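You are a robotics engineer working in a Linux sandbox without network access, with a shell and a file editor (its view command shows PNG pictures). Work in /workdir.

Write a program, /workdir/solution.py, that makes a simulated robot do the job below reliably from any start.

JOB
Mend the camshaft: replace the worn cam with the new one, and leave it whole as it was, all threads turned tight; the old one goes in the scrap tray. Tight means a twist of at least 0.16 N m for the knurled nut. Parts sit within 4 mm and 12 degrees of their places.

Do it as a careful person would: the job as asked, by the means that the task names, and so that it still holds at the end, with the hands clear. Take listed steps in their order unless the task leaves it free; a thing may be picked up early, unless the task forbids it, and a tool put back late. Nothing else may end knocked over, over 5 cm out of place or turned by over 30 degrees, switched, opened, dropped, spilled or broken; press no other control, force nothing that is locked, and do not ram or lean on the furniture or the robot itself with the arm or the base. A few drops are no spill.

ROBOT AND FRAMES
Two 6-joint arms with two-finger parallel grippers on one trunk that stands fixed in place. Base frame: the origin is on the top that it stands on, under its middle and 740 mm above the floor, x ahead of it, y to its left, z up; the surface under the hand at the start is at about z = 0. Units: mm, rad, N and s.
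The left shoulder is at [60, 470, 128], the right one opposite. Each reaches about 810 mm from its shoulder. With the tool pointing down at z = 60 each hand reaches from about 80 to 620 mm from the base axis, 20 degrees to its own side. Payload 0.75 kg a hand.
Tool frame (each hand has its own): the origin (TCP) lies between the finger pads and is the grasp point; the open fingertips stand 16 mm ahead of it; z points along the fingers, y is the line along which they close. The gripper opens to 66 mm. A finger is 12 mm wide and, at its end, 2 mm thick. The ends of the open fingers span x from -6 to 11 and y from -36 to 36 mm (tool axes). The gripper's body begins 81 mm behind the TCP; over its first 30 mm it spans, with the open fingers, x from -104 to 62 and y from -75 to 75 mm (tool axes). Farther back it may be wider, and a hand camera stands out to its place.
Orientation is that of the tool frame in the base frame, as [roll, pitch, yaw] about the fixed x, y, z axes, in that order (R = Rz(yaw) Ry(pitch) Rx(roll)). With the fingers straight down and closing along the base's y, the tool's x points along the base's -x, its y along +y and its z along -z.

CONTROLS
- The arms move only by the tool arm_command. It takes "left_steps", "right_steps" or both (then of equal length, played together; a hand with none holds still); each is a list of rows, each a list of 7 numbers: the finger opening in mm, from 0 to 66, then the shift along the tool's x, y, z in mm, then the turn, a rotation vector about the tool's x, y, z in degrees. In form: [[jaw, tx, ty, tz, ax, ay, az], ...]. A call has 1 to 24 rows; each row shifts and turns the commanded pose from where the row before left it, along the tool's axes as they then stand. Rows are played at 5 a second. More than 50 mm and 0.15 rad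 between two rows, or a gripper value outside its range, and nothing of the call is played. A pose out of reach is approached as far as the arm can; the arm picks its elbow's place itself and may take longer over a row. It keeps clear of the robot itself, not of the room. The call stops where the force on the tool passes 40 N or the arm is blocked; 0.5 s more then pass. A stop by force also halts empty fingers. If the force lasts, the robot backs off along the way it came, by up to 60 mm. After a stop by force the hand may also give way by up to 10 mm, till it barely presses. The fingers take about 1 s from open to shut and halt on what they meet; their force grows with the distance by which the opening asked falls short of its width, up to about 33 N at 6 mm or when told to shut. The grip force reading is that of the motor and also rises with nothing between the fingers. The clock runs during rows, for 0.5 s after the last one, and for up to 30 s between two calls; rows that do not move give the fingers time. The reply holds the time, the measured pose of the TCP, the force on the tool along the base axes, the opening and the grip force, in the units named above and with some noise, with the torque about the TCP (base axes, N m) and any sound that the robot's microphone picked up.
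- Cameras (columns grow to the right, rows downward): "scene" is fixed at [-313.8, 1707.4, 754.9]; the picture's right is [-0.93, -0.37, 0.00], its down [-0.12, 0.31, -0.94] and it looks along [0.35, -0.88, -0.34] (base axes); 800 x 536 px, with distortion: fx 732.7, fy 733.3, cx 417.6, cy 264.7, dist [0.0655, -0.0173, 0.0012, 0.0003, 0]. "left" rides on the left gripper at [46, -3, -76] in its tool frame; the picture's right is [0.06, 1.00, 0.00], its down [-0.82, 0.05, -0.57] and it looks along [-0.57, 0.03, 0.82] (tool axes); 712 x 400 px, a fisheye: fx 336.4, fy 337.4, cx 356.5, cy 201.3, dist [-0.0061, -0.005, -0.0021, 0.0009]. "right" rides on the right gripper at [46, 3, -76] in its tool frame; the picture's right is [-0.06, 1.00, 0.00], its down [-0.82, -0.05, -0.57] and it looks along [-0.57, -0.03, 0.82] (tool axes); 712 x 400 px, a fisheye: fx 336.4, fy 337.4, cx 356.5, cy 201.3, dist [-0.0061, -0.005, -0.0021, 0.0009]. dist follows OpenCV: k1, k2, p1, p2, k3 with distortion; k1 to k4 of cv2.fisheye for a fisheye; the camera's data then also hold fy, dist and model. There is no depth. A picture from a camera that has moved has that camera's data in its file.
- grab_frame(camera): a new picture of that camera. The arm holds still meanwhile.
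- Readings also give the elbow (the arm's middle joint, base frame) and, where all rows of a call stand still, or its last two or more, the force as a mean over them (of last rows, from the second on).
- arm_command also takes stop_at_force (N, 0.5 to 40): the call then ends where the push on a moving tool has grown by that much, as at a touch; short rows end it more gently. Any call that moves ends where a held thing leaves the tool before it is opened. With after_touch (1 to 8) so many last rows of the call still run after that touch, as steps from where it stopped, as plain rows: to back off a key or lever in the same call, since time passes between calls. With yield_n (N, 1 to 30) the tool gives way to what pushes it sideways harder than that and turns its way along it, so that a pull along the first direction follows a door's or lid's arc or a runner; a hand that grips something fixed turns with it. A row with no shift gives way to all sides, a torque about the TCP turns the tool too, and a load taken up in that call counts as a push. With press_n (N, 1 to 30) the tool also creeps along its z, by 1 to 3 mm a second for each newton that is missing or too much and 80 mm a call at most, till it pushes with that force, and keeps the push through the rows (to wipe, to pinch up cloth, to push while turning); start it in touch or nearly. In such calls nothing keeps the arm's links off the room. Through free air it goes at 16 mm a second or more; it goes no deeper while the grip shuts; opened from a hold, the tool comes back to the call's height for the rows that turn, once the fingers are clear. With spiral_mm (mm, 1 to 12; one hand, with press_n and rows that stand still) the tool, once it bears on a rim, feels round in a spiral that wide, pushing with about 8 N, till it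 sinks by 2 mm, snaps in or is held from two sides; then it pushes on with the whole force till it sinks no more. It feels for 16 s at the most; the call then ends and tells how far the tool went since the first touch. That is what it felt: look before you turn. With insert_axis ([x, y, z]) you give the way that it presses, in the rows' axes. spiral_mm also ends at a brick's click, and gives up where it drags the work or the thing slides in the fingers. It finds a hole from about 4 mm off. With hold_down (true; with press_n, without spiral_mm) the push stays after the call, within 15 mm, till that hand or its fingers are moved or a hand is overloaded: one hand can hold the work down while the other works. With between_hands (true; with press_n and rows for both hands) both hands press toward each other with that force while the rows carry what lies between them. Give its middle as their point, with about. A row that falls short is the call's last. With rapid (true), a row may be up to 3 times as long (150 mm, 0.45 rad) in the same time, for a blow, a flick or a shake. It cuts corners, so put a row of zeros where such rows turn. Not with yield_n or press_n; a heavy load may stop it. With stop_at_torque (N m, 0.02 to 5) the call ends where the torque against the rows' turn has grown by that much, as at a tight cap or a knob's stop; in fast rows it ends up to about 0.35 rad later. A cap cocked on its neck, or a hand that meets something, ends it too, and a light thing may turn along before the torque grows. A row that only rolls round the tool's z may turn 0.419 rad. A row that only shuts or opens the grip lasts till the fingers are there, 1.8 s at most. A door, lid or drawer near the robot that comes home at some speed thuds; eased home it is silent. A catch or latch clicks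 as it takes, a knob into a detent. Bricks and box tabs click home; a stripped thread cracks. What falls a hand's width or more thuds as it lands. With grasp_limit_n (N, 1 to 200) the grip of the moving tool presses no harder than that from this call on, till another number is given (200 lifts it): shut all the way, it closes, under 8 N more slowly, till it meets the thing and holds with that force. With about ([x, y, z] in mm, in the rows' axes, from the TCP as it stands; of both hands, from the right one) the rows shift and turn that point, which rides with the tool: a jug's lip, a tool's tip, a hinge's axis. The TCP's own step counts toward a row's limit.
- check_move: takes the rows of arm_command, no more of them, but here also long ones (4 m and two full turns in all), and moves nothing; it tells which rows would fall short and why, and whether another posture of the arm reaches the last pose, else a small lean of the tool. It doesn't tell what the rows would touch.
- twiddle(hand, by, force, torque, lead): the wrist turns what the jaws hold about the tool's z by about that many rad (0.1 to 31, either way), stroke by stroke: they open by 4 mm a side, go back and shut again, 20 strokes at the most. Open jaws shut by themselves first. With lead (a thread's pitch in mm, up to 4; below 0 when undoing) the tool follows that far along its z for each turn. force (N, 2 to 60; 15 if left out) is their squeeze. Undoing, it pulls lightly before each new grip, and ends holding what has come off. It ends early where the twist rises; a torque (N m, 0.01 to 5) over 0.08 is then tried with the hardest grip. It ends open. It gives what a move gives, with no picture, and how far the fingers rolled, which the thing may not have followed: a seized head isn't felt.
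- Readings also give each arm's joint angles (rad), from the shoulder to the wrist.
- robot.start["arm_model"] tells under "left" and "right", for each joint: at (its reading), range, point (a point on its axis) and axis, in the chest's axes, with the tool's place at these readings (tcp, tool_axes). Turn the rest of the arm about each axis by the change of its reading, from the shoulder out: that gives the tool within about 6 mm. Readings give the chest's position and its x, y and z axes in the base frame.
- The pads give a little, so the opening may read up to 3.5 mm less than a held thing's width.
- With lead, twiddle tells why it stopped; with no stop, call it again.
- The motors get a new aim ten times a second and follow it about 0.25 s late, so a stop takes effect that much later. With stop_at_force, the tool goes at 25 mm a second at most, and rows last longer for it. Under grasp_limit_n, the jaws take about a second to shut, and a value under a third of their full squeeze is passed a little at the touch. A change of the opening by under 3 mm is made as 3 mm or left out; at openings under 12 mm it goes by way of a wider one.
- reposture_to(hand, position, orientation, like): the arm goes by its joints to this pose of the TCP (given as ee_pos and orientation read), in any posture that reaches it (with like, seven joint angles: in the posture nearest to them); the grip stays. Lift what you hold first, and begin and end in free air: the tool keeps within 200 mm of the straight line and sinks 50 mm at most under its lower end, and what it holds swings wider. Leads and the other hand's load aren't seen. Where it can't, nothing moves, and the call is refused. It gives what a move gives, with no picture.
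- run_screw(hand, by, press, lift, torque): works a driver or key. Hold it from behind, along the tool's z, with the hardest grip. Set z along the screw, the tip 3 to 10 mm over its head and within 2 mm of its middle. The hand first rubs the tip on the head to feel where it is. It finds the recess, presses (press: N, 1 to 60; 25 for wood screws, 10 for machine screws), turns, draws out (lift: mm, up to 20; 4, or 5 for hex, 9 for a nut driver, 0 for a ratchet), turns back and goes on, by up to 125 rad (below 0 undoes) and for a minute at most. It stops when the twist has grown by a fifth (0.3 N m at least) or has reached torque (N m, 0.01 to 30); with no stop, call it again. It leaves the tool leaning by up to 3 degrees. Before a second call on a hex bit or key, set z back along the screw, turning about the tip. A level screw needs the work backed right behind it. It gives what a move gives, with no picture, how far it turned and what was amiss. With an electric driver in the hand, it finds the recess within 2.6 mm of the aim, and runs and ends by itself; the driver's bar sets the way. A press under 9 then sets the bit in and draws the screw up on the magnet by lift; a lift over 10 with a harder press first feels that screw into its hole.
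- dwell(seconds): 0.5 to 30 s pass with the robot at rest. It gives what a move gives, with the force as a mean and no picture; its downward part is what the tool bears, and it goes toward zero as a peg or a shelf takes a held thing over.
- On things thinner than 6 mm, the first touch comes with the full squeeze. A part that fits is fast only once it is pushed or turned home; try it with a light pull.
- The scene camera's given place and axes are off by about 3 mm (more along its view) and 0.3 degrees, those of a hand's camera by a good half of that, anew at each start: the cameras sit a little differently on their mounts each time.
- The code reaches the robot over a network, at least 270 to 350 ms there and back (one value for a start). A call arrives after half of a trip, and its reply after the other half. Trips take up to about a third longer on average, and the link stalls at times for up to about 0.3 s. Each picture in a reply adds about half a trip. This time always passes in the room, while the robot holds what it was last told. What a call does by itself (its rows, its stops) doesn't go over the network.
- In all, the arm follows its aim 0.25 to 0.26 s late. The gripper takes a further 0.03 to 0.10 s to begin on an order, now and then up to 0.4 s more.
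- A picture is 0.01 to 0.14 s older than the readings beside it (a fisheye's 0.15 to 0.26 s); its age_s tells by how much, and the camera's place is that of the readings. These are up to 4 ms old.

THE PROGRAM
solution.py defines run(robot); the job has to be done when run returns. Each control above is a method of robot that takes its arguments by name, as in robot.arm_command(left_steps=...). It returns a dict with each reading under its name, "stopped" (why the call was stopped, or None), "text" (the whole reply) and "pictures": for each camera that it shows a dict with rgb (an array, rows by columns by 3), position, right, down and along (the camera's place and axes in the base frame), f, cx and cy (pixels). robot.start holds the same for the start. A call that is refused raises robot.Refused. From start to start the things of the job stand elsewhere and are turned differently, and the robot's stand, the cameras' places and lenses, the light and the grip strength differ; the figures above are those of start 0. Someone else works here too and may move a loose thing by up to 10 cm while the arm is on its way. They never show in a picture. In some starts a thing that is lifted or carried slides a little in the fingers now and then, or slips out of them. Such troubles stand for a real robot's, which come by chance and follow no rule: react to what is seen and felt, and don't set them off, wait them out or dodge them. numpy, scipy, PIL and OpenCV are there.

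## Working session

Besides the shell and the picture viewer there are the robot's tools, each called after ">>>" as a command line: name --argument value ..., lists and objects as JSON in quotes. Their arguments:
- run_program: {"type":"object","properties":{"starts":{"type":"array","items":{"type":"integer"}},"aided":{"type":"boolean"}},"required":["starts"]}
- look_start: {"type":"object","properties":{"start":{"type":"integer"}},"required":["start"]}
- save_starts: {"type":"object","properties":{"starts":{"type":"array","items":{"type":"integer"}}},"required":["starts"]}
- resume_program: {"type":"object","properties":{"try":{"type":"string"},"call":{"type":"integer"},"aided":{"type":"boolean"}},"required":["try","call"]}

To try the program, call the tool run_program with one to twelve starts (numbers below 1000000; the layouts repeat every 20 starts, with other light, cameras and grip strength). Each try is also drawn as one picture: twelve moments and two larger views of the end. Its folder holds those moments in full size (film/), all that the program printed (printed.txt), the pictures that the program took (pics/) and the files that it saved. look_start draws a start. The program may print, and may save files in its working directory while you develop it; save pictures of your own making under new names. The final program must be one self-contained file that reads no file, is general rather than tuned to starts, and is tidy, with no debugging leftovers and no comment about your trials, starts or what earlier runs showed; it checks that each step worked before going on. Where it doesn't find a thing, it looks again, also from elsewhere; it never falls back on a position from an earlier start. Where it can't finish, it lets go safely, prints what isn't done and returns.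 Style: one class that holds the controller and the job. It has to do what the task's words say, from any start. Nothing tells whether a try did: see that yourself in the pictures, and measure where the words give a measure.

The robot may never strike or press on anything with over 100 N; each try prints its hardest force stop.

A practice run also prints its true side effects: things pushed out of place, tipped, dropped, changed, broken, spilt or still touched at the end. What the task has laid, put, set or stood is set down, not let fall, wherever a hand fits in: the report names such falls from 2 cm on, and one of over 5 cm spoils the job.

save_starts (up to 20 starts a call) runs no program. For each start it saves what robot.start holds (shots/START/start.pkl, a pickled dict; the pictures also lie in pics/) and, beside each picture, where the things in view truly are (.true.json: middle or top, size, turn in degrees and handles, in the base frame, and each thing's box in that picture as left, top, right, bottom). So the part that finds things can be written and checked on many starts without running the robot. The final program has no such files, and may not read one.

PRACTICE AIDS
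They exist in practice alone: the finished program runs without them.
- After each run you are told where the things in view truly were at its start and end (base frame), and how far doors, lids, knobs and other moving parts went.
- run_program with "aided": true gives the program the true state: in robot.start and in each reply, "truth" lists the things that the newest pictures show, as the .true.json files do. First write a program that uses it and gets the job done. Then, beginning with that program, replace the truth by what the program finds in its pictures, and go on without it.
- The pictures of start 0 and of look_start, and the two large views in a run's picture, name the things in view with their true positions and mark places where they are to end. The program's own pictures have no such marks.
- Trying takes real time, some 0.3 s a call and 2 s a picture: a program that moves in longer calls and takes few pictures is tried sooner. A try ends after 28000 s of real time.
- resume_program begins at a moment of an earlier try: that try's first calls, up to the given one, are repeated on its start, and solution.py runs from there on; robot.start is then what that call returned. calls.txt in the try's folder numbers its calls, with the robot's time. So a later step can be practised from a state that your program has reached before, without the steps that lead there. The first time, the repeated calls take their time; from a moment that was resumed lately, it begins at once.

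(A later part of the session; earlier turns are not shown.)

```bash
cd /workdir; cat p1_geom.py p2_arms.py p3_vision.py
```

```text
import itertools
from types import SimpleNamespace as Record

import cv2
import numpy as np
from scipy import ndimage
from scipy.spatial.transform import Rotation

OPEN = 66.0
TIP = 16.0
# The middle of the pads lies this far along the tool's x.
PAD_MIDDLE = 2.5
OVERTURNED = np.diag([-1.0, 1, -1, 1])


# ---------------------------------------------------------------- geometry

def rigid(shift=(0, 0, 0), turn=(0, 0, 0)):
    """The 4x4 pose with this shift and rotation vector."""
    pose = np.eye(4)
    pose[:3, :3] = cv2.Rodrigues(np.array(turn, float))[0]
    pose[:3, 3] = shift
    return pose


def framed(origin, axes):
    """The 4x4 pose with this origin and these three axes."""
    return rigid(origin, Rotation.from_matrix(np.transpose(axes)).as_rotvec())


def upright(x, y, z=0.0, yaw=0.0):
    return rigid((x, y, z), (0, 0, yaw))


def invert(pose):
    back = np.eye(4)
    back[:3, :3] = pose[:3, :3].T
    back[:3, 3] = -pose[:3, 3] @ pose[:3, :3]
    return back


def between(first, second):
    """The shift and rotation vector that lead from one pose to another, in the axes of the first."""
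    step = invert(first) @ second
    return np.r_[step[:3, 3], Rotation.from_matrix(step[:3, :3]).as_rotvec()]


def stepped(pose, step):
    return pose @ rigid(step[:3], step[3:])


def carry(pose, points):
    return np.asarray(points, float) @ pose[:3, :3].T + pose[:3, 3]


def raised(pose, height):
    return rigid((0, 0, height)) @ pose


def levelled(pose):
    return upright(*pose[:3, 3], heading(pose))


def wrap(angle):
    return (angle + np.pi) % (2 * np.pi) - np.pi


def heading(pose):
    return np.arctan2(pose[1, 0], pose[0, 0])


def pointing_down(point, yaw):
    """The tool at this point, fingers straight down, its camera looking toward the given direction."""
    return upright(*point, yaw) @ OVERTURNED


def forward(arm, joints, jacobian=False):
    """The tool's pose, by the arm's own model, at these joint angles."""
    pose, lines = np.eye(4), []
    for axis, point, angle in zip(arm.axes, arm.points, joints - arm.rest):
        lines.append((pose[:3, :3] @ axis, carry(pose, point)))
        step = rigid(turn=axis * angle)
        step[:3, 3] = point - step[:3, :3] @ point
        pose = pose @ step
    pose = pose @ arm.tool
    if not jacobian:
        return pose
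    axes, points = np.array(lines).transpose(1, 0, 2)
    return pose, np.c_[np.cross(axes, pose[:3, 3] - points), axes].T


def inverse(arm, goal, joints):
    """The joint angles near the given ones that put the tool at the goal, or None."""
    joints = np.array(joints, float)
    for _ in range(40):
        pose, jacobian = forward(arm, joints, True)
        miss = (between(pose, goal).reshape(2, 3) @ pose[:3, :3].T).ravel()
        if np.abs(miss[:3]).max() < 0.01 and np.abs(miss[3:]).max() < 1e-4:
            return joints
        step = np.linalg.lstsq(jacobian, miss, rcond=None)[0]
        joints += step * min(1.0, 0.4 / np.abs(step).max())
    return None


# ---------------------------------------------------------------- the arms

# How far each joint trails its command: by friction, by weight, and over how short a way back the friction turns round.
FRICTION = np.array([2.5, 11.0, 8.0, 2.0, 3.6, 3.8]) * 1e-3
SAG = np.array([0.0, -14.0, -7.5, 0.0, 0.0, 0.0]) * 1e-3
REVERSAL = np.array([2.0, 6.0, 6.0, 4.0, 6.0, 5.0]) * 1e-3
# What is unknown about an arm: its joint zeros, its camera's mount, its foot, and where it sees the housing.
ZEROS, MOUNT, FOOT, HOUSING = slice(0, 6), slice(6, 12), slice(12, 15), slice(15, 18)
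SPREAD = np.r_[[0.015] * 3, [0.04] * 3, [1.5] * 3, [0.004] * 3, [3.0] * 3, 15, 15, 0.15]
# What those errors leave unexplained in a sighting.
PLAY = np.diag([0.25] * 3 + [0.002] * 3) ** 2


def base_pose(arm, errors=None):
    """The robot's base in the housing's frame, which is the frame of all true poses."""
    errors = arm.errors if errors is None else errors
    x, y, yaw = errors[HOUSING]
    return invert(upright(x, y, 0, yaw)) @ rigid(errors[FOOT])


def tool_pose(arm, joints, errors=None):
    """Where the tool truly is at these joint readings."""
    errors = arm.errors if errors is None else errors
    return base_pose(arm, errors) @ forward(arm, joints + errors[ZEROS])


def mount_pose(arm, errors):
    return stepped(arm.mount, errors[MOUNT])


def camera_pose(arm, joints, errors=None):
    errors = arm.errors if errors is None else errors
    return tool_pose(arm, joints, errors) @ mount_pose(arm, errors)


def outward(arm, points):
    """The level way from the arm's shoulder to a point, or to each of several."""
    return np.asarray(points)[..., :2] - carry(base_pose(arm), arm.shoulder)[:2]


def bearing(arm, point):
    return np.arctan2(*outward(arm, point)[::-1])


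def joints_for(arm, goal, near=None):
    """The joint readings at which the tool truly is at the goal, or None if that is out of easy reach."""
    goal = invert(base_pose(arm)) @ goal
    behind_the_post = goal[0, 3] < arm.shoulder[0] and goal[1, 3] * arm.side < 0
    if behind_the_post:
        return None
    if near is None:
        out = goal[:2, 3] - arm.shoulder[:2]
        near = np.array([np.arctan2(out[1], out[0]) * arm.axes[0, 2], 0.2, 1.4, 0, np.pi - 1.6, 0])
        near[5] = between(forward(arm, near), goal)[5] * arm.axes[5] @ arm.tool[:3, 2]
    joints = inverse(arm, goal, near)
    if joints is None:
        return None
    joints -= arm.errors[ZEROS]
    return joints if ((joints > arm.limits[:, 0]) & (joints < arm.limits[:, 1])).all() else None


def reaching(arm, goal, most_lean=0.6):
    """Joint readings for the tool at the goal, leaning outward no more than it has to; None if it can't."""
    across = bearing(arm, goal[:3, 3]) - np.pi / 2
    for lean in np.arange(0, most_lean + 0.01, 0.05):
        leaning = rigid(turn=(lean * np.cos(across), lean * np.sin(across), 0)) @ goal
        leaning[:3, 3] = goal[:3, 3]
        joints = joints_for(arm, leaning)
        if joints is not None and joints[2] > arm.limits[2, 0] + 0.1:
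            return joints
    return None


def can_work_at(arm, pose):
    """Whether the hand reaches this pose, and a little above it, with room to spare in its joints."""
    postures = [joints_for(arm, raised(pose, height)) for height in (0, 45)]
    return all(joints is not None and joints[2] > arm.limits[2, 0] + 0.15 and joints[4] > 0.35 and abs(joints[5]) < 2.75
               for joints in postures)


def wrist_turn(arm, poses):
    """For each pose of the tool, how far its camera looks away from straight ahead of the shoulder."""
    out = outward(arm, poses[:, :3, 3])
    return abs(wrap(np.arctan2(-poses[:, 1, 0], -poses[:, 0, 0]) - np.arctan2(out[:, 1], out[:, 0])))


def burden(arm, joints):
    """The share of its usual sag and friction that each joint has in this posture."""
    return np.array([1, np.linalg.norm(forward(arm, joints)[:2, 3] - arm.shoulder[:2]) / 400, 1, 1, 1, 1])


def eased(rows):
    """Shares of a way, one a row, that start and end gently and otherwise keep the pace of so many rows."""
    weights = np.r_[0.5, np.ones(max(int(np.ceil(rows - 1.3)), 0)), 0.55, 0.25]
    return np.cumsum(weights) / weights.sum()


def assume_housing(arm, x, y, yaw):
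    """Start the arm's estimate of where the housing stands in the base frame."""
    arm.prior[HOUSING] = arm.errors[HOUSING] = x, y, yaw


def loosen(arm, share):
    """Allow for the housing having moved since it was last seen, by this share of the first doubt about its place."""
    leeway = np.zeros(len(SPREAD))
    leeway[HOUSING] = share * SPREAD[HOUSING]
    arm.covariance = arm.covariance + np.diag(leeway ** 2)
    arm.prior, arm.prior_covariance, arm.sightings = arm.errors.copy(), arm.covariance, []


def foresee(arm, joints):
    """Where the arm's camera should see the housing at these joint readings (with none: its own tool).

    Gives that pose and how it moves with each of the arm's errors.
    """
    pose, *nudged = [invert(mount_pose(arm, errors) if joints is None else camera_pose(arm, joints, errors))
                     for errors in (arm.errors, *(arm.errors + np.diag(SPREAD * 1e-4)))]
    return pose, np.transpose([between(pose, other) for other in nudged]) / (SPREAD * 1e-4)


def expect(arm, joints=None):
    """The foreseen pose and its covariance."""
    pose, slopes = foresee(arm, joints)
    return pose, slopes @ arm.covariance @ slopes.T + PLAY


def calibrate(arm, fit, joints=None):
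    """Take in one more sighting and estimate the arm's errors anew from all of them."""
    doubt = np.linalg.inv(fit.knowledge + np.linalg.inv(PLAY) * 1e-6) + PLAY
    arm.sightings = arm.sightings + [(joints, fit.pose, np.linalg.inv(doubt))]
    for turn in range(3):
        knowledge = np.linalg.inv(arm.prior_covariance)
        pull = knowledge @ (arm.prior - arm.errors)
        for joints, seen, weight in arm.sightings:
            pose, slopes = foresee(arm, joints)
            miss = between(pose, seen)
            trust = 1 / (1 + miss @ weight @ miss / 16) if turn else 1.0
            knowledge += trust * slopes.T @ weight @ slopes
            pull += trust * slopes.T @ weight @ miss
        arm.covariance = np.linalg.inv(knowledge)
        arm.errors = arm.errors + arm.covariance @ pull
# ---------------------------------------------------------------- pictures

BLUR = 0.3
# How far edges are sought, in pixels, round by round.
SHARP, SOFT = (7, 4, 3, 2), (14, 10, 7, 6)


def ramp(value, none, full):
    return np.clip((value - none) / (full - none), 0, 1)


def table_colour(rgb):
    """The commonest tan of a picture: all other colours are judged against it, whatever the light."""
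    pixels = cv2.blur(rgb, (5, 5))[::4, ::4].reshape(-1, 3)
    pixels = pixels[(pixels[:, 1] > 60) & (pixels.max(1) < 250)]
    tints = np.log((pixels[:, ::2] + 4) / (pixels[:, 1:2] + 4))
    counts, reds, blues = np.histogram2d(*tints.T, (40, 35), ((-0.1, 0.3), (-0.43, -0.08)))
    warm_enough = reds[:-1, None] - blues[None, :-1] > 0.1
    peak = np.unravel_index(np.argmax(ndimage.gaussian_filter(counts, 1.5) * warm_enough), counts.shape)
    tan = np.linalg.norm(tints - [reds[peak[0]], blues[peak[1]]], axis=1) < 0.05
    return np.median(pixels[tan], axis=0) if tan.any() else np.array([150.0, 142, 117])


def shades_of(tone):
    """For each colour that matters, how much each pixel looks like it (0 to 1)."""
    r, g, b = cv2.split(cv2.GaussianBlur(tone, (0, 0), 0.8))
    red, warm, light = np.log(r / g), np.log(r / b), (r + g + b) / 3
    tan = ramp(abs(red), 0.12, 0.06) * ramp(warm, -0.17, -0.07) * ramp(warm, 0.28, 0.14)
    plain = ramp(warm, -0.07, -0.17) * ramp(warm, -0.75, -0.55) * ramp(abs(red + 0.08), 0.3, 0.18)
    dark = ramp(light, 0.55, 0.35) * ramp(abs(red), 0.5, 0.3) * ramp(warm, 0.5, 0.25)
    return dict(
        table=tan * ramp(light, 0.3, 0.45), grey=plain * ramp(light, 0.35, 0.55), white=plain * ramp(light, 0.95, 1.35),
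        dark=dark, steel=np.maximum(plain, dark), light=3 * np.log(np.minimum(np.minimum(r, g), b)),
        red=ramp(red, 0.25, 0.5) * ramp(np.log(g / b), 0.4, 0.2), green=ramp(red, -0.25, -0.5) * ramp(np.log(g / b), -0.2, -0.05),
        golden=ramp(np.log(g / b), 0.12, 0.4) * ramp(red, -0.25, -0.1))


def project(view, points):
    """Pixels of points that are given in the camera's frame."""
    off = np.hypot(points[..., 0], points[..., 1]) + 1e-9
    angle = np.minimum(np.arctan2(off, points[..., 2]), 1.5)
    bent = angle * np.polyval([*view.dist[::-1], 1], angle * angle)
    return points[..., :2] * (bent / off)[..., None] * view.focus + view.centre


def sample(image, pixels, outside=0):
    grid = pixels.reshape(-1, pixels.shape[-2], 2).astype(np.float32)
    values = [cv2.remap(image, grid[first:first + 30000], None, cv2.INTER_LINEAR, borderValue=(outside,) * 4)
              for first in range(0, len(grid), 30000)]
    return np.concatenate(values).reshape(pixels.shape[:-1] + image.shape[2:])


def cover(view, corners, margin=3):
    """Mark what a convex body, given by its corners in the camera's frame, hides."""
    mask = np.zeros(view.clear.shape, np.uint8)
    for low, high in zip(*[np.linspace(*corners, 7)[first:first + 6] for first in (0, 1)]):
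        pixels = project(view, np.vstack([low, high, (low + np.roll(low, 1, 0)) / 2, (high + np.roll(high, 1, 0)) / 2]))
        cv2.fillConvexPoly(mask, cv2.convexHull(pixels.round().astype(np.int32)), 1)
    view.clear[cv2.dilate(mask, np.ones((2 * margin + 1,) * 2)) > 0] = 0


def unmasked(view):
    return Record(**{**vars(view), "clear": np.ones_like(view.clear)})


def make_view(picture, tool, width):
    """A picture made ready for the searches. `tool` is the tool's pose in the camera's frame."""
    rgb = picture["rgb"].astype(np.float32)
    tone = ((rgb + 8) / (table_colour(rgb) + 8)).astype(np.float32)
    view = Record(tone=tone, shades=shades_of(tone), focus=np.array([picture["f"], picture["fy"]]),
                  centre=np.array([picture["cx"], picture["cy"]]), dist=np.array(picture["dist"]))
    rows, columns = np.indices(rgb.shape[:2])
    view.clear = (np.hypot(columns - view.centre[0], rows - view.centre[1]) < 1.03 * view.focus[0]).astype(np.float32)
    for side in (-1, 1):
        cover(view, carry(tool, (FINGER + [0, width / 2, 0]) * [1, side, 1]))
    return view


def support(view, patches, pose, trials):
    """How well the picture bears out a thing's coloured patches, for trial steps away from a pose (camera frame)."""
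    turns = pose[:3, :3] @ Rotation.from_rotvec(trials[:, 3:]).as_matrix()
    shifts = carry(pose, trials[:, :3])
    total = np.zeros(len(trials))
    for points, shade, weight in patches:
        if len(points):
            pixels = project(view, points @ turns.transpose(0, 2, 1) + shifts[:, None])
            likeness = 0.3 + (view.shades[shade] - 0.3) * view.clear
            total += weight * sample(likeness, pixels, 0.3).mean(1)
    return total / sum(max(weight, 0) for _, _, weight in patches)


def shifts(extent, spacing, turns=(0.0,)):
    """Trial steps over a level square, each with these turns about the upright."""
    line = np.arange(-extent, extent + 0.01, spacing)
    x, y, turn = (values.ravel() for values in np.meshgrid(line, line, turns))
    return np.c_[x, y, np.zeros((len(x), 3)), turn]


def guesses(view, world, thing, middle, extent, count=5):
    """The likeliest poses of a thing that stands level within `extent` of a pose, with their scores, the best first.

    `world` is the frame of that pose as seen from the camera.
    """
    round_patches, turned_patches = thing.patches(None)
    spacing = thing.radius / 6
    trials, found = shifts(extent, spacing), []
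    scores = support(view, round_patches, world @ middle, trials) - 3e-4 * np.hypot(*trials[:, :2].T)
    for _ in range(count):
        step = trials[np.argmax(scores)]
        scores[np.hypot(*(trials - step)[:, :2].T) < thing.radius] = -np.inf
        place, near = stepped(middle, step), shifts(spacing, spacing / 2, thing.turns)
        fits = support(view, round_patches + turned_patches, world @ place, near)
        found.append((fits.max(), stepped(place, near[np.argmax(fits)])))
    return found


def home_in(view, patches, pose, spread):
    """The step from a pose at which the patches fit best, by rounds of trials drawn from its covariance."""
    draw, mean, scatter = np.random.default_rng(0), np.zeros(6), spread
    stiffness = np.linalg.inv(spread)
    for _ in range(7):
        trials = draw.multivariate_normal(mean, scatter, 400, method="eigh")
        score = support(view, patches, pose, trials) - 0.004 * ((trials @ stiffness) * trials).sum(1)
        best = trials[np.argsort(-score)[:40]]
        mean, scatter = best.mean(0), 1.3 * np.cov(best.T) + 0.002 * spread
    return mean


def edge_offsets(view, pixels, normals, shade, reach):
    """How far along its outward normal each edge point is seen (nan: not at all).

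    The shade is the one inside the edge; "any" takes every change of colour, and None means a thin dark line.
    """
    along = np.arange(-reach - 4, reach + 4.1, 0.5)
    lines = pixels[:, None] + normals[:, None] * along[:, None]
    beside = normals[:, None, ::-1] * [1, -1]
    tone = np.mean([sample(view.tone, lines + side * beside) for side in (-1, 0, 1)], axis=0)
    likeness = sample(view.shades.get(shade, view.shades["light"]), lines)
    inner, outer = np.roll(likeness, 5, 1), np.roll(likeness, -5, 1)
    if shade:
        slope = np.linalg.norm(ndimage.gaussian_filter1d(tone, 1.5, axis=1, order=1), axis=2)
        strength = slope if shade == "any" else slope * ramp(inner - outer, 0.1, 0.35)
    else:
        dip = ndimage.gaussian_filter1d(tone.mean(2), 1.5, axis=1, order=2)
        strength = 2 * dip * ramp(np.minimum(inner, outer) - likeness, 0.05, 0.2)
    peak = np.argmax((strength * (1 - 0.5 * (along / (reach + 4)) ** 2))[:, 8:-8], axis=1) + 8
    rows = np.arange(len(peak))
    before, top, after = (strength[rows, peak + shift] for shift in (-1, 0, 1))
    offset = along[peak] + 0.25 * (before - after) / np.minimum(before - 2 * top + after, -1e-6)
    found = (top > 0.012) & (top >= np.maximum(before, after)) & (sample(view.clear, lines)[rows, peak] > 0.99)
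    return np.where(found, offset, np.nan)


def fit_edges(view, outline, pose, spread, step=None, reaches=SHARP):
    """Fit a thing's edges to the picture.

    `outline(eye)` lists the edges that show from a place in the thing's frame. `pose` (camera frame) and its covariance
    `spread` tell what is known before. Blur shifts each kind of edge a little, and that is fitted along with the pose.
    """
    step = np.zeros(6) if step is None else step.copy()
    nudges = np.diag([0.1] * 3 + [1e-3] * 3)
    for reach in reaches:
        now = stepped(pose, step)
        edges = outline(invert(now)[:3, 3])
        slopes, offsets = [np.zeros((0, 6 + len(edges)))], [np.zeros(0)]
        for (points, tangents, outward, shade), kind in zip(edges, np.eye(len(edges))):
            if not len(points):
                continue
            pixels = project(view, carry(now, points))
            normals = (project(view, carry(now, points + 0.1 * tangents)) - pixels)[:, ::-1] * [1, -1]
            normals *= np.sign(((project(view, carry(now, points + 0.1 * outward)) - pixels) * normals).sum(1))[:, None]
            normals /= np.linalg.norm(normals, axis=1)[:, None] + 1e-12
            shown = (sample(view.clear, pixels + 3 * normals) > 0.99) & (sample(view.clear, pixels - 3 * normals) > 0.99)
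            moves = [((project(view, carry(stepped(pose, step + nudge), points)) - pixels) * normals).sum(1) / nudge.sum()
                     for nudge in nudges]
            slopes.append(np.c_[np.transpose(moves), np.tile(kind * bool(shade), (len(points), 1))][shown])
            offsets.append(edge_offsets(view, pixels, normals, shade, reach)[shown])
        slopes, offsets = np.vstack(slopes), np.concatenate(offsets)
        sought, found = len(offsets), np.isfinite(offsets)
        slopes, offsets, change = slopes[found], offsets[found], np.zeros(slopes.shape[1])
        stiffness = np.eye(len(change)) / BLUR ** 2
        stiffness[:6, :6] = np.linalg.inv(spread)
        for scale in np.geomspace(reach, reach / 5, 8):
            weights = 1 / (1 + ((offsets - slopes @ change) / scale) ** 2) ** 2 / 0.6 ** 2
            knowledge = slopes.T @ (slopes * weights[:, None])
            change = np.linalg.solve(knowledge + stiffness, slopes.T @ (weights * offsets) - stiffness[:, :6] @ step)
        step += change[:6]
    knowledge = knowledge[:6, :6] - knowledge[:6, 6:] @ np.linalg.solve((knowledge + stiffness)[6:, 6:], knowledge[6:, :6])
    good = int((abs(offsets - slopes @ change) < 0.4 * reaches[-1]).sum())
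    return Record(pose=stepped(pose, step), step=step, knowledge=knowledge, good=good, sought=sought, share=good / max(sought, 1))


def fit_thing(view, thing, pose, spread, starts=()):
    """Fit a thing near a pose (camera frame): by its colours if the pose is rough, then by its edges.

    `starts` are further steps from which to try the edges.
    """
    rough = np.sqrt(np.trace(spread[:3, :3])) > 2
    step = home_in(view, sum(thing.patches(invert(pose)[:3, 3]), []), pose, spread) if rough else np.zeros(6)
    fits = [fit_edges(view, thing.outline, pose, spread, start, thing.reaches) for start in (step, *starts)]
    fit = max(fits, key=lambda fit: fit.good)
    fit.sure = fit.share > 0.6 and fit.good > thing.least_edges
    return fit


def spread_about(pose, sizes):
    """The covariance, in a pose's own axes, of errors of these sizes along and about the axes of its frame."""
    axes = np.kron(np.eye(2), pose[:3, :3])
    return axes.T @ np.diag(sizes) ** 2 @ axes


def bands(part, eye):
    """Patches just inside and just outside the outline that a part has from this eye."""
    points, tangents, outward = map(np.vstack, zip(*[edge[:3] for edge in part.any_outline(eye) if edge[3] == part.kind]))
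    aside = np.cross(tangents, eye - points)
    aside *= (2 * np.sign((aside * outward).sum(1)) / np.linalg.norm(aside, axis=1))[:, None]
    return [(points - aside, part.kind, 1), (points + aside, part.kind, -1)]


def fit_lie(views, worlds, part, lie, spot):
    """Fit a part that lies in a certain way near a spot to several views. `worlds` are the spot's frame in each camera."""
    best, steps = (-np.inf, None), shifts(14, 2)
    for yaw in np.radians(np.arange(0, 360, 10) if part.lobed or abs(lie[2, 2]) < 0.9 else [0]):
        place = upright(*spot, yaw) @ lie
        trials = steps @ np.kron(np.eye(2), place[:3, :3])
        scores = sum(support(view, bands(part, invert(world @ place)[:3, 3]), world @ place, trials)
                     for view, world in zip(views, worlds))
        best = max(best, (scores.max(), stepped(place, trials[np.argmax(scores)])), key=lambda pair: pair[0])
    place = best[1]
    spread = spread_about(place, [2.5, 2.5, 3, 0.04, 0.04, 0.12])
    fits = [fit_edges(view, part.any_outline, world @ place, spread) for view, world in zip(views, worlds)]
    good, sought = sum(fit.good for fit in fits), sum(fit.sought for fit in fits)
    return Record(place=settled(lie, stepped(place, np.mean([fit.step for fit in fits], axis=0))), lie=lie, colour=best[0] / len(views),
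                  score=good - 0.7 * (sought - good) + 100 * best[0], good=good, share=good / max(sought, 1),
                  sure=good > 0.55 * sought and good > 40 * len(views) and best[0] > 0.45 * len(views))
```

```bash
cd /workdir; cat p4_shapes.py
```

```text
# ---------------------------------------------------------------- what the things look like

UP = np.array([0.0, 0, 1])
# One finger from its tip back, y counted outward from the pad (tool frame).
FINGER = np.array([[[-1.6, 0, 16], [8.4, 0, 16], [8.4, 2, 16], [-1.6, 2, 16]],
                   [[-19, 0, -76], [28, 0, -76], [28, 55, -76], [-19, 55, -76]]], float)
# The housing's frame stands on the table under the shaft, with x toward the column of switches.
DIAL_RADIUS, DIAL_HEIGHT = 58.0, 50.5
FLANGE = ((-62.0, -85, 0), (86.0, 85, 5))
BODY = ((-62.0, -64, 5), (84, 64, 50))
SWITCHES = ((52.0, -16, 50), (79, 16, 158))
PLATE = ((80.0, -21.8, 50), (84.0, 21.8, 158))
STACK = ((-25.0, -25, 60), (25, 25, 172))
TRAY = ((-64.0, -54, 0), (64, 54, 35))
TRAY_FLOOR = 4.0
TRAY_WALLS = [((-65, -55, 0), (-59, 55, 35)), ((59, -55, 0), (65, 55, 35)),
              ((-65, -55, 0), (65, -49, 35)), ((-65, 49, 0), (65, 55, 35))]
# The robot's own post and the feet of its arms, in the base frame.
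STAND = [((-42, -42, 0), (42, 42, 50)), ((-32, -28, 0), (28, 28, 120)),
         ((-55, -16, 0), (6, 16, 200)), ((-130, -16, 0), (-20, 16, 420)),
         *(((back, y - half, 0), (front, y + half, top)) for y in (470, -470)
           for back, front, half, top in ((-40, 160, 98, 16), (-5, 125, 65, 200), (-135, 0, 55, 55)))]
# How a hand can be tilted with its fingertips on the table. The farthest two lie a quarter turn apart.
TILTS = np.radians([0, 15, -15, 27, -27, 39, -39, -51])
HEX_TOP, NUT_SEAT, NUT_START, STUD_TOP, PITCH = 156.0, 156.0, 164.0, 171.4, 1.25


def ring(radius, height, count=24):
    angles = np.linspace(0, 2 * np.pi, count, endpoint=False)
    return np.c_[radius * np.cos(angles), radius * np.sin(angles), np.full(count, float(height))]


def polygon(corners, height, spacing):
    """Points along the sides of a level polygon, and their outward directions. The corners go anticlockwise."""
    points, normals = [], []
    for first, second in zip(corners, np.roll(corners, -1, 0)):
        side = np.append(second - first, 0)
        count = max(int(np.linalg.norm(side) / spacing) - 1, 1)
        points += [np.append(first, height) + side * share for share in np.arange(1, count + 1) / (count + 1)]
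        normals += [np.cross(side, UP) / np.linalg.norm(side)] * count
    return np.array(points), np.array(normals)


def rectangle(box, height, margin=0.0, spacing=8.0):
    (x0, y0, _), (x1, y1, _) = np.add(box, [[-margin], [margin]])
    return polygon(np.array([[x0, y0], [x1, y0], [x1, y1], [x0, y1]]), height, spacing)


def unhidden(eye, points, boxes, margin=1.5):
    """Which points can be seen from the eye past these boxes."""
    free = np.ones(len(points), bool)
    rays = eye - points + 1e-9
    for low, high in boxes:
        first, second = (np.subtract(low, margin) - points) / rays, (np.add(high, margin) - points) / rays
        free &= np.maximum(first, second).min(1) < np.maximum(np.minimum(first, second).max(1), 0)
    return free


def edge(points, outward, shade, shown=slice(None), tangents=None):
    tangents = np.cross(UP, outward) if tangents is None else tangents
    return points[shown], tangents[shown], outward[shown], shade


def circle(radius, height, count):
    return edge(ring(radius, height, count), ring(1, 0, count), "any")


def silhouette(eye, points, outward, bottom, top):
    """Lift the points of an upright body's footprint to the height at which the eye sees its outline."""
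    facing = ((eye - points) * outward).sum(1) > 0
    return np.c_[points[:, :2], np.where(facing == (eye[2] > top), bottom, top)]


def housing_outline(eye):
    tall = [STACK, SWITCHES, PLATE]
    rim = ring(DIAL_RADIUS, DIAL_HEIGHT, 90)
    spokes = np.vstack([ring(radius, DIAL_HEIGHT, 6) for radius in np.arange(26, 37, 2)])
    across = np.cross(UP, spokes) / np.hypot(*spokes[:, :2].T)[:, None]
    flange, flange_out = rectangle(FLANGE, 0, spacing=6)
    flange = silhouette(eye, flange, flange_out, 0, FLANGE[1][2])
    plate, plate_out = rectangle(PLATE, PLATE[1][2], spacing=2)
    far = (((eye - plate) * plate_out).sum(1) < 0) & (plate_out[:, 0] > -0.5)
    stud = ring(3.08, STUD_TOP, 14)
    return [edge(rim, ring(1, 0, 90), "light", unhidden(eye, rim, tall)),
            edge(spokes, across, None, unhidden(eye, spokes, tall)),
            edge(flange, flange_out, "grey", unhidden(eye, flange, tall + [BODY]) & (flange_out[:, 1] != 0)),
            edge(plate, plate_out, "grey", far & unhidden(eye, plate, [STACK])),
            edge(stud, ring(1, 0, 14), "grey", np.full(14, np.hypot(*eye[:2]) < 0.7 * (eye[2] - STUD_TOP)))]


def housing_patches(eye):
    """Coloured patches of the assembled unit: those that are round about the shaft, and the others."""
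    tall = [STACK, SWITCHES, PLATE]
    around = np.vstack([rectangle(FLANGE, 0, margin, 22)[0] for margin in (7, 22)])
    column = np.vstack([rectangle(SWITCHES, height, -8, 6)[0] + [3, 0, 0] for height in (110, 158)])
    patches = [(np.vstack([ring(43, DIAL_HEIGHT, 16), ring(55, DIAL_HEIGHT)]), "white", 3, tall),
               (ring(63, DIAL_HEIGHT), "white", -1, tall), (ring(63, DIAL_HEIGHT), "grey", 1, tall),
               (np.vstack([ring(13, 173, 10), ring(20, 154, 12)]), "golden", 2, []),
               (rectangle(FLANGE, 5, -6, 22)[0], "grey", 2, tall), (around, "table", 2, tall + [BODY]),
               (column, "dark", 1, [STACK])]
    patches = [(points if eye is None else points[unhidden(eye, points, boxes, 0)], shade, weight)
               for points, shade, weight, boxes in patches]
    return patches[:4], patches[4:]


def tray_patches(eye):
    inside, around = rectangle(TRAY, 18, -10, 14)[0], rectangle(TRAY, 18, 20, 14)[0]
    return ([(np.vstack([ring(20, 18, 6), ring(45, 18, 14)]), "steel", 2), (ring(105, 18), "table", 1)],
            [(inside, "steel", 2), (inside, "dark", 1), (around, "table", 2)])


def tray_outline(eye):
    rim, out = rectangle(TRAY, 0, spacing=4)
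    off_the_corners = (TRAY[1][:2] - abs(rim[:, :2])).max(1) > 12
    return [edge(silhouette(eye, rim, out, 0, TRAY[1][2]), out, "steel", off_the_corners)]


def make_housing():
    return Record(name="camshaft unit", kind="unit", outline=housing_outline, patches=housing_patches, radius=DIAL_RADIUS,
                  turns=np.radians(np.arange(-60, 61, 6)), reaches=SHARP, least_edges=45, place=np.eye(4),
                  boxes=[FLANGE, BODY, SWITCHES, PLATE, STACK])


def make_tray():
    return Record(name="scrap tray", kind="tray", outline=tray_outline, patches=tray_patches, radius=TRAY[1][0],
                  turns=np.radians(np.arange(-90, 90, 6)), reaches=SOFT, least_edges=48, place=None, boxes=TRAY_WALLS)


def drum(eye, rim, out, bottom, top, shade):
    """The outline of an upright body with this footprint, from any side: along its rims and along its two flanks."""
    facing = ((eye - rim) * out).sum(1) > 0
    flanks = np.flatnonzero(facing != np.roll(facing, 1)).repeat(5)
    points = rim[flanks] + np.resize(np.linspace(bottom + 1, top - 1, 5), len(flanks))[:, None] * UP
    return [edge(silhouette(eye, rim, out, bottom, top), out, shade),
            edge(points, out[flanks], shade, tangents=np.tile(UP, (len(flanks), 1)))]


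def beside(eye, edges, radius, bottom, top):
    """Those parts of some edges that are seen neither before nor behind a cylinder round the z axis."""
    kept = []
    for points, tangents, out, shade in edges:
        rays = points - eye + 1e-9
        limits = np.sort((np.array([[bottom], [top]]) - eye[2]) / rays[:, 2], axis=0)
        nearest = np.clip(-(rays[:, :2] @ eye[:2]) / (rays[:, :2] ** 2).sum(1), *limits)
        kept.append(edge(points, out, shade, np.hypot(*(eye + nearest[:, None] * rays)[:, :2].T) > radius, tangents))
    return kept


def make_part(name, shade, seat, rim, height, outline, any_outline, pitches, turned_patches=(), neck=0.0):
    """A part of the stack, with the footprint `rim` above its neck. Its frame lies in the middle of its underside.

    `outline` lists the edges that tell its pose best while it lies face up, `any_outline` those for any way of lying.
    `pitches` are the angles, in degrees from face up, at which it may come to rest or to lean after a fall.
    """
    radius = -rim[:, 0].min()
    face = np.vstack([ring(radius - 2.5, height, 20), ring(11.5, height, 10)])

    def patches(eye):
        around = ring(radius + 8, height / 2)
        if eye is not None:
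            around = silhouette(eye, ring(radius + 3, 0), ring(1, 0), neck, height)
        return [(face, shade, 2), (around[3:-2] if turned_patches else around, shade, -2)], list(turned_patches)

    part = Record(name=name, kind=shade, radius=radius, neck=neck, height=height, seat=seat, place=seat, outline=outline,
                  any_outline=any_outline, patches=patches, reaches=SHARP, least_edges=30, lobed=bool(turned_patches),
                  rim=rim, hull=np.vstack([rim + neck * UP, rim + height * UP, ring(12, 0)]), lie=np.eye(4), tumbled=False,
                  boxes=[((-radius, -radius, 0), (rim[:, 0].max(), radius, height))])
    part.turns = np.radians(np.arange(0, 360, 6) if part.lobed else [0])
    part.lies = [resting(part, rigid(turn=(0, pitch, 0))) for pitch in np.radians(pitches)]
    part.grips = grips_on(part, np.eye(4), [0])
    return part


def make_nut():
    rim, out = ring(16.9, 0, 72), ring(1, 0, 72)

    def outline(eye):
        return [edge(silhouette(eye, rim, out, 3.2, 16.5), out, "any"), circle(5.2, 17, 20)]

    def any_outline(eye):
        knurl = beside(eye, drum(eye, rim, out, 4.3, 16.5, "golden"), 13.5, 0, 4)
        collar = beside(eye, drum(eye, ring(12.9, 0, 36), out[::2], 0, 4, "golden"), 17, 4, 17)
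        return knurl + collar + ([circle(5, 17, 20)] if eye[2] > 17 else [circle(5, 0, 20), circle(12.6, 0, 36)])

    return make_part("nut", "golden", upright(0, 0, NUT_START), ring(17, 0), 17, outline, any_outline, (0, 50, 90, 130, 180), neck=3)


def make_spacer(name, seat):
    """While a spacer lies flat, its sides mirror whatever is round it, so only the edges of its face count."""
    def outline(eye):
        return [circle(15.65, 10 * (eye[2] > 10), 60), circle(8.8, 10 * (eye[2] > 10), 30)]

    def any_outline(eye):
        return drum(eye, ring(15.9, 0, 48), ring(1, 0, 48), 0, 10, "steel") + outline(eye)

    return make_part(name, "steel", upright(0, 0, seat), ring(16, 0), 10, outline, any_outline, (0, 50, 90))


def make_cam(name, shade, seat, dial):
    """A cam whose lobe, along its x, belongs at this angle on the dial."""
    corners = ring(1, 0, 72) * np.interp(abs(wrap(np.arange(72) * np.pi / 36)), np.radians([20, 35]), [31, 23])[:, None]
    rim, out = polygon(corners[:, :2], 0, 9)
    bore, bore_out = polygon(ring(8.5, 0, 6)[:, :2], 11, 1.5)
    arrow, arrow_out = polygon(np.array([[29, 0], [13.5, 5.8], [13.5, -5.8]]), 11, 1.7)

    def outline(eye):
        side_hidden = ((eye - rim) * out).sum(1) < 0
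        return [edge(silhouette(eye, rim, out, 0, 11), out, shade, side_hidden | (np.linalg.norm(eye) > 230)),
                edge(bore, -bore_out, shade, ((eye - bore) * bore_out).sum(1) > 0), edge(arrow, -arrow_out, shade)]

    def any_outline(eye):
        return drum(eye, rim, out, 0, 11, shade) + [edge(bore * [1, 1, eye[2] > 11], bore_out, "any"),
                                                    edge(arrow, -arrow_out, "any", np.full(len(arrow), eye[2] > 40))]

    lobe = np.array([[x, y, 11] for x in (23, 27) for y in (-9, -5.5, 5.5, 9)], float)
    mark = np.array([[15.5, -2.5, 11], [15.5, 2.5, 11], [19, 0, 11], [22, 0, 11]])
    cam = make_part(name, shade, upright(0, 0, seat, np.radians(180 + dial)), corners, 11, outline, any_outline,
                    (0, 90, 180), [(lobe, shade, 1), (mark, shade, -1)])
    # On edge, a cam stands on its lobe or has rolled till the lobe's corner stops it.
    cam.lies += [resting(cam, cam.lies[1] @ upright(0, 0, 0, roll)) for roll in np.radians([62, -62])]
    return cam


def middle(part, place):
    return carry(place, (0, 0, part.height / 2))


def underside(part, place):
    return carry(place, part.hull)[:, 2].min()


def face_up(place):
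    return place[2, 2] > 0.7


def resting(part, place):
    """The part turned as at this place, but with its middle over the origin and resting on the table."""
    return rigid((*-middle(part, place)[:2], -underside(part, place))) @ place


def settled(lie, place):
    """The pose nearest to this place in which a part lies in this way."""
    return levelled(place @ invert(lie)) @ lie


def grips_on(part, place, tilts):
    """The tool's poses, in the part's frame, for holding it across a level diameter where it lies.

    The hand is tilted about that diameter by each of the given angles, in the positive ones with its camera on top.
    """
    flat, grips = abs(place[2, 2]) > 0.7, []
    if not flat:
        yaws = np.arctan2(place[1, 2], place[0, 2]) + np.array([0, np.pi])
    else:
        yaws = heading(place) + np.radians([0, 30, -30, 180, 150, -150] if part.lobed else np.arange(0, 360, 30))
    for tilt, yaw in itertools.product(tilts, yaws):
        frame, depth = upright(*middle(part, place), yaw), 5 if flat else 8
        if flat:
            frame[2, 3] = underside(part, place) + part.neck * face_up(place) + 1.5 + 5 * (np.cos(tilt) + abs(np.sin(tilt)))
        across = carry(invert(frame) @ place, part.hull)[:, 1]
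        grips.append(frame @ rigid((0, (across.min() + across.max()) / 2, 0), (0, tilt, 0))
                     @ OVERTURNED @ rigid((-PAD_MIDDLE, 0, depth - TIP)))
    return invert(place) @ grips


def span(part, grip):
    """How wide the part is between the fingers."""
    return np.ptp(part.hull @ grip[:3, 1])


def opening_for(part):
    """How wide to open the fingers round a loose part."""
    return min(2 * part.radius + 24, OPEN)


def tipped(part, place, grip):
    """How the part lies once the hand that holds it so has tilted as far as it can, the way that turns its face up."""
    tool = place @ grip
    ends = [resting(part, rigid(turn=tool[:3, 1] * (limit - np.arcsin(tool[2, 0]))) @ place) for limit in (TILTS.min(), TILTS.max())]
    return max(ends, key=lambda end: end[2, 2])


def tipping_grips(part, place):
    """The grips by which a part on edge can be laid over, and one on its face stood on edge, a cam on its lobe."""
    grips = grips_on(part, place, TILTS)
    lobe, _, face = np.transpose([tipped(part, place, grip)[2, :3] for grip in grips])
    return grips[face > 0.6 if place[2, 2] > -0.7 else (face > -0.05) & ((lobe < -0.95) | (not part.lobed))]


def shaft_grips(part, place):
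    """The grips that keep the fingers off the switches with the part at this place on the shaft, the handiest first."""
    along = (place @ part.grips)[:, 0, 0]
    order = np.argsort(along)
    return part.grips[order[abs(along[order]) > abs(along).max() - 0.05] if part.lobed else order]


def on_shaft(part):
    return part.place is not None and np.hypot(*part.place[:2, 3]) < 10


def finger_outline(eye):
    """The tips of the open fingers and the flanks next to them (tool frame)."""
    back, edges = np.linspace(2, 22, 11)[:, None], []
    far, near, outer = FINGER[0, :3] + [0, OPEN / 2, 0]
    for side in ([1, 1, 1], [1, -1, 1]):
        for points, outward in ((np.linspace(far, near, 10)[1:-1], [0, -1, 0]),
                                (far + back * [-0.18, 0, -1], [-1, -1, 0]), (outer + back * [0.17, 0.5, -1], [1, 0, 0])):
            edges.append(edge(points * side, np.tile(outward, (len(points), 1)) * side, "dark",
                              tangents=np.gradient(points, axis=0) * side))
    return edges


def hand_points(width):
    """Points on the outside of a hand that is open this wide (tool frame)."""
    fingers = [(x * (1 + back / 45), side * (width / 2 + 3 + 0.55 * back), TIP - back)
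               for back in (0, 12, 24, 36, 52, 70) for x in (-6, 11) for side in (-1, 1)]
    body = [(x, y, -72) for x in np.linspace(-106, 68, 8) for y in np.linspace(-77, 77, 7)]
    wrist = [(x, y, z) for z, x0, x1, half in ((-115, -106, 75, 77), (-165, -60, 60, 60), (-220, -60, 60, 60))
             for x in (x0, 0, x1) for y in (-half, 0, half) if x or y]
    return np.array([(0, 0, TIP + 2)] + fingers + body + wrist)


def gap_to_box(points, box):
    return np.linalg.norm(np.maximum(np.maximum(box[0] - points, points - box[1]), 0), axis=-1)
```

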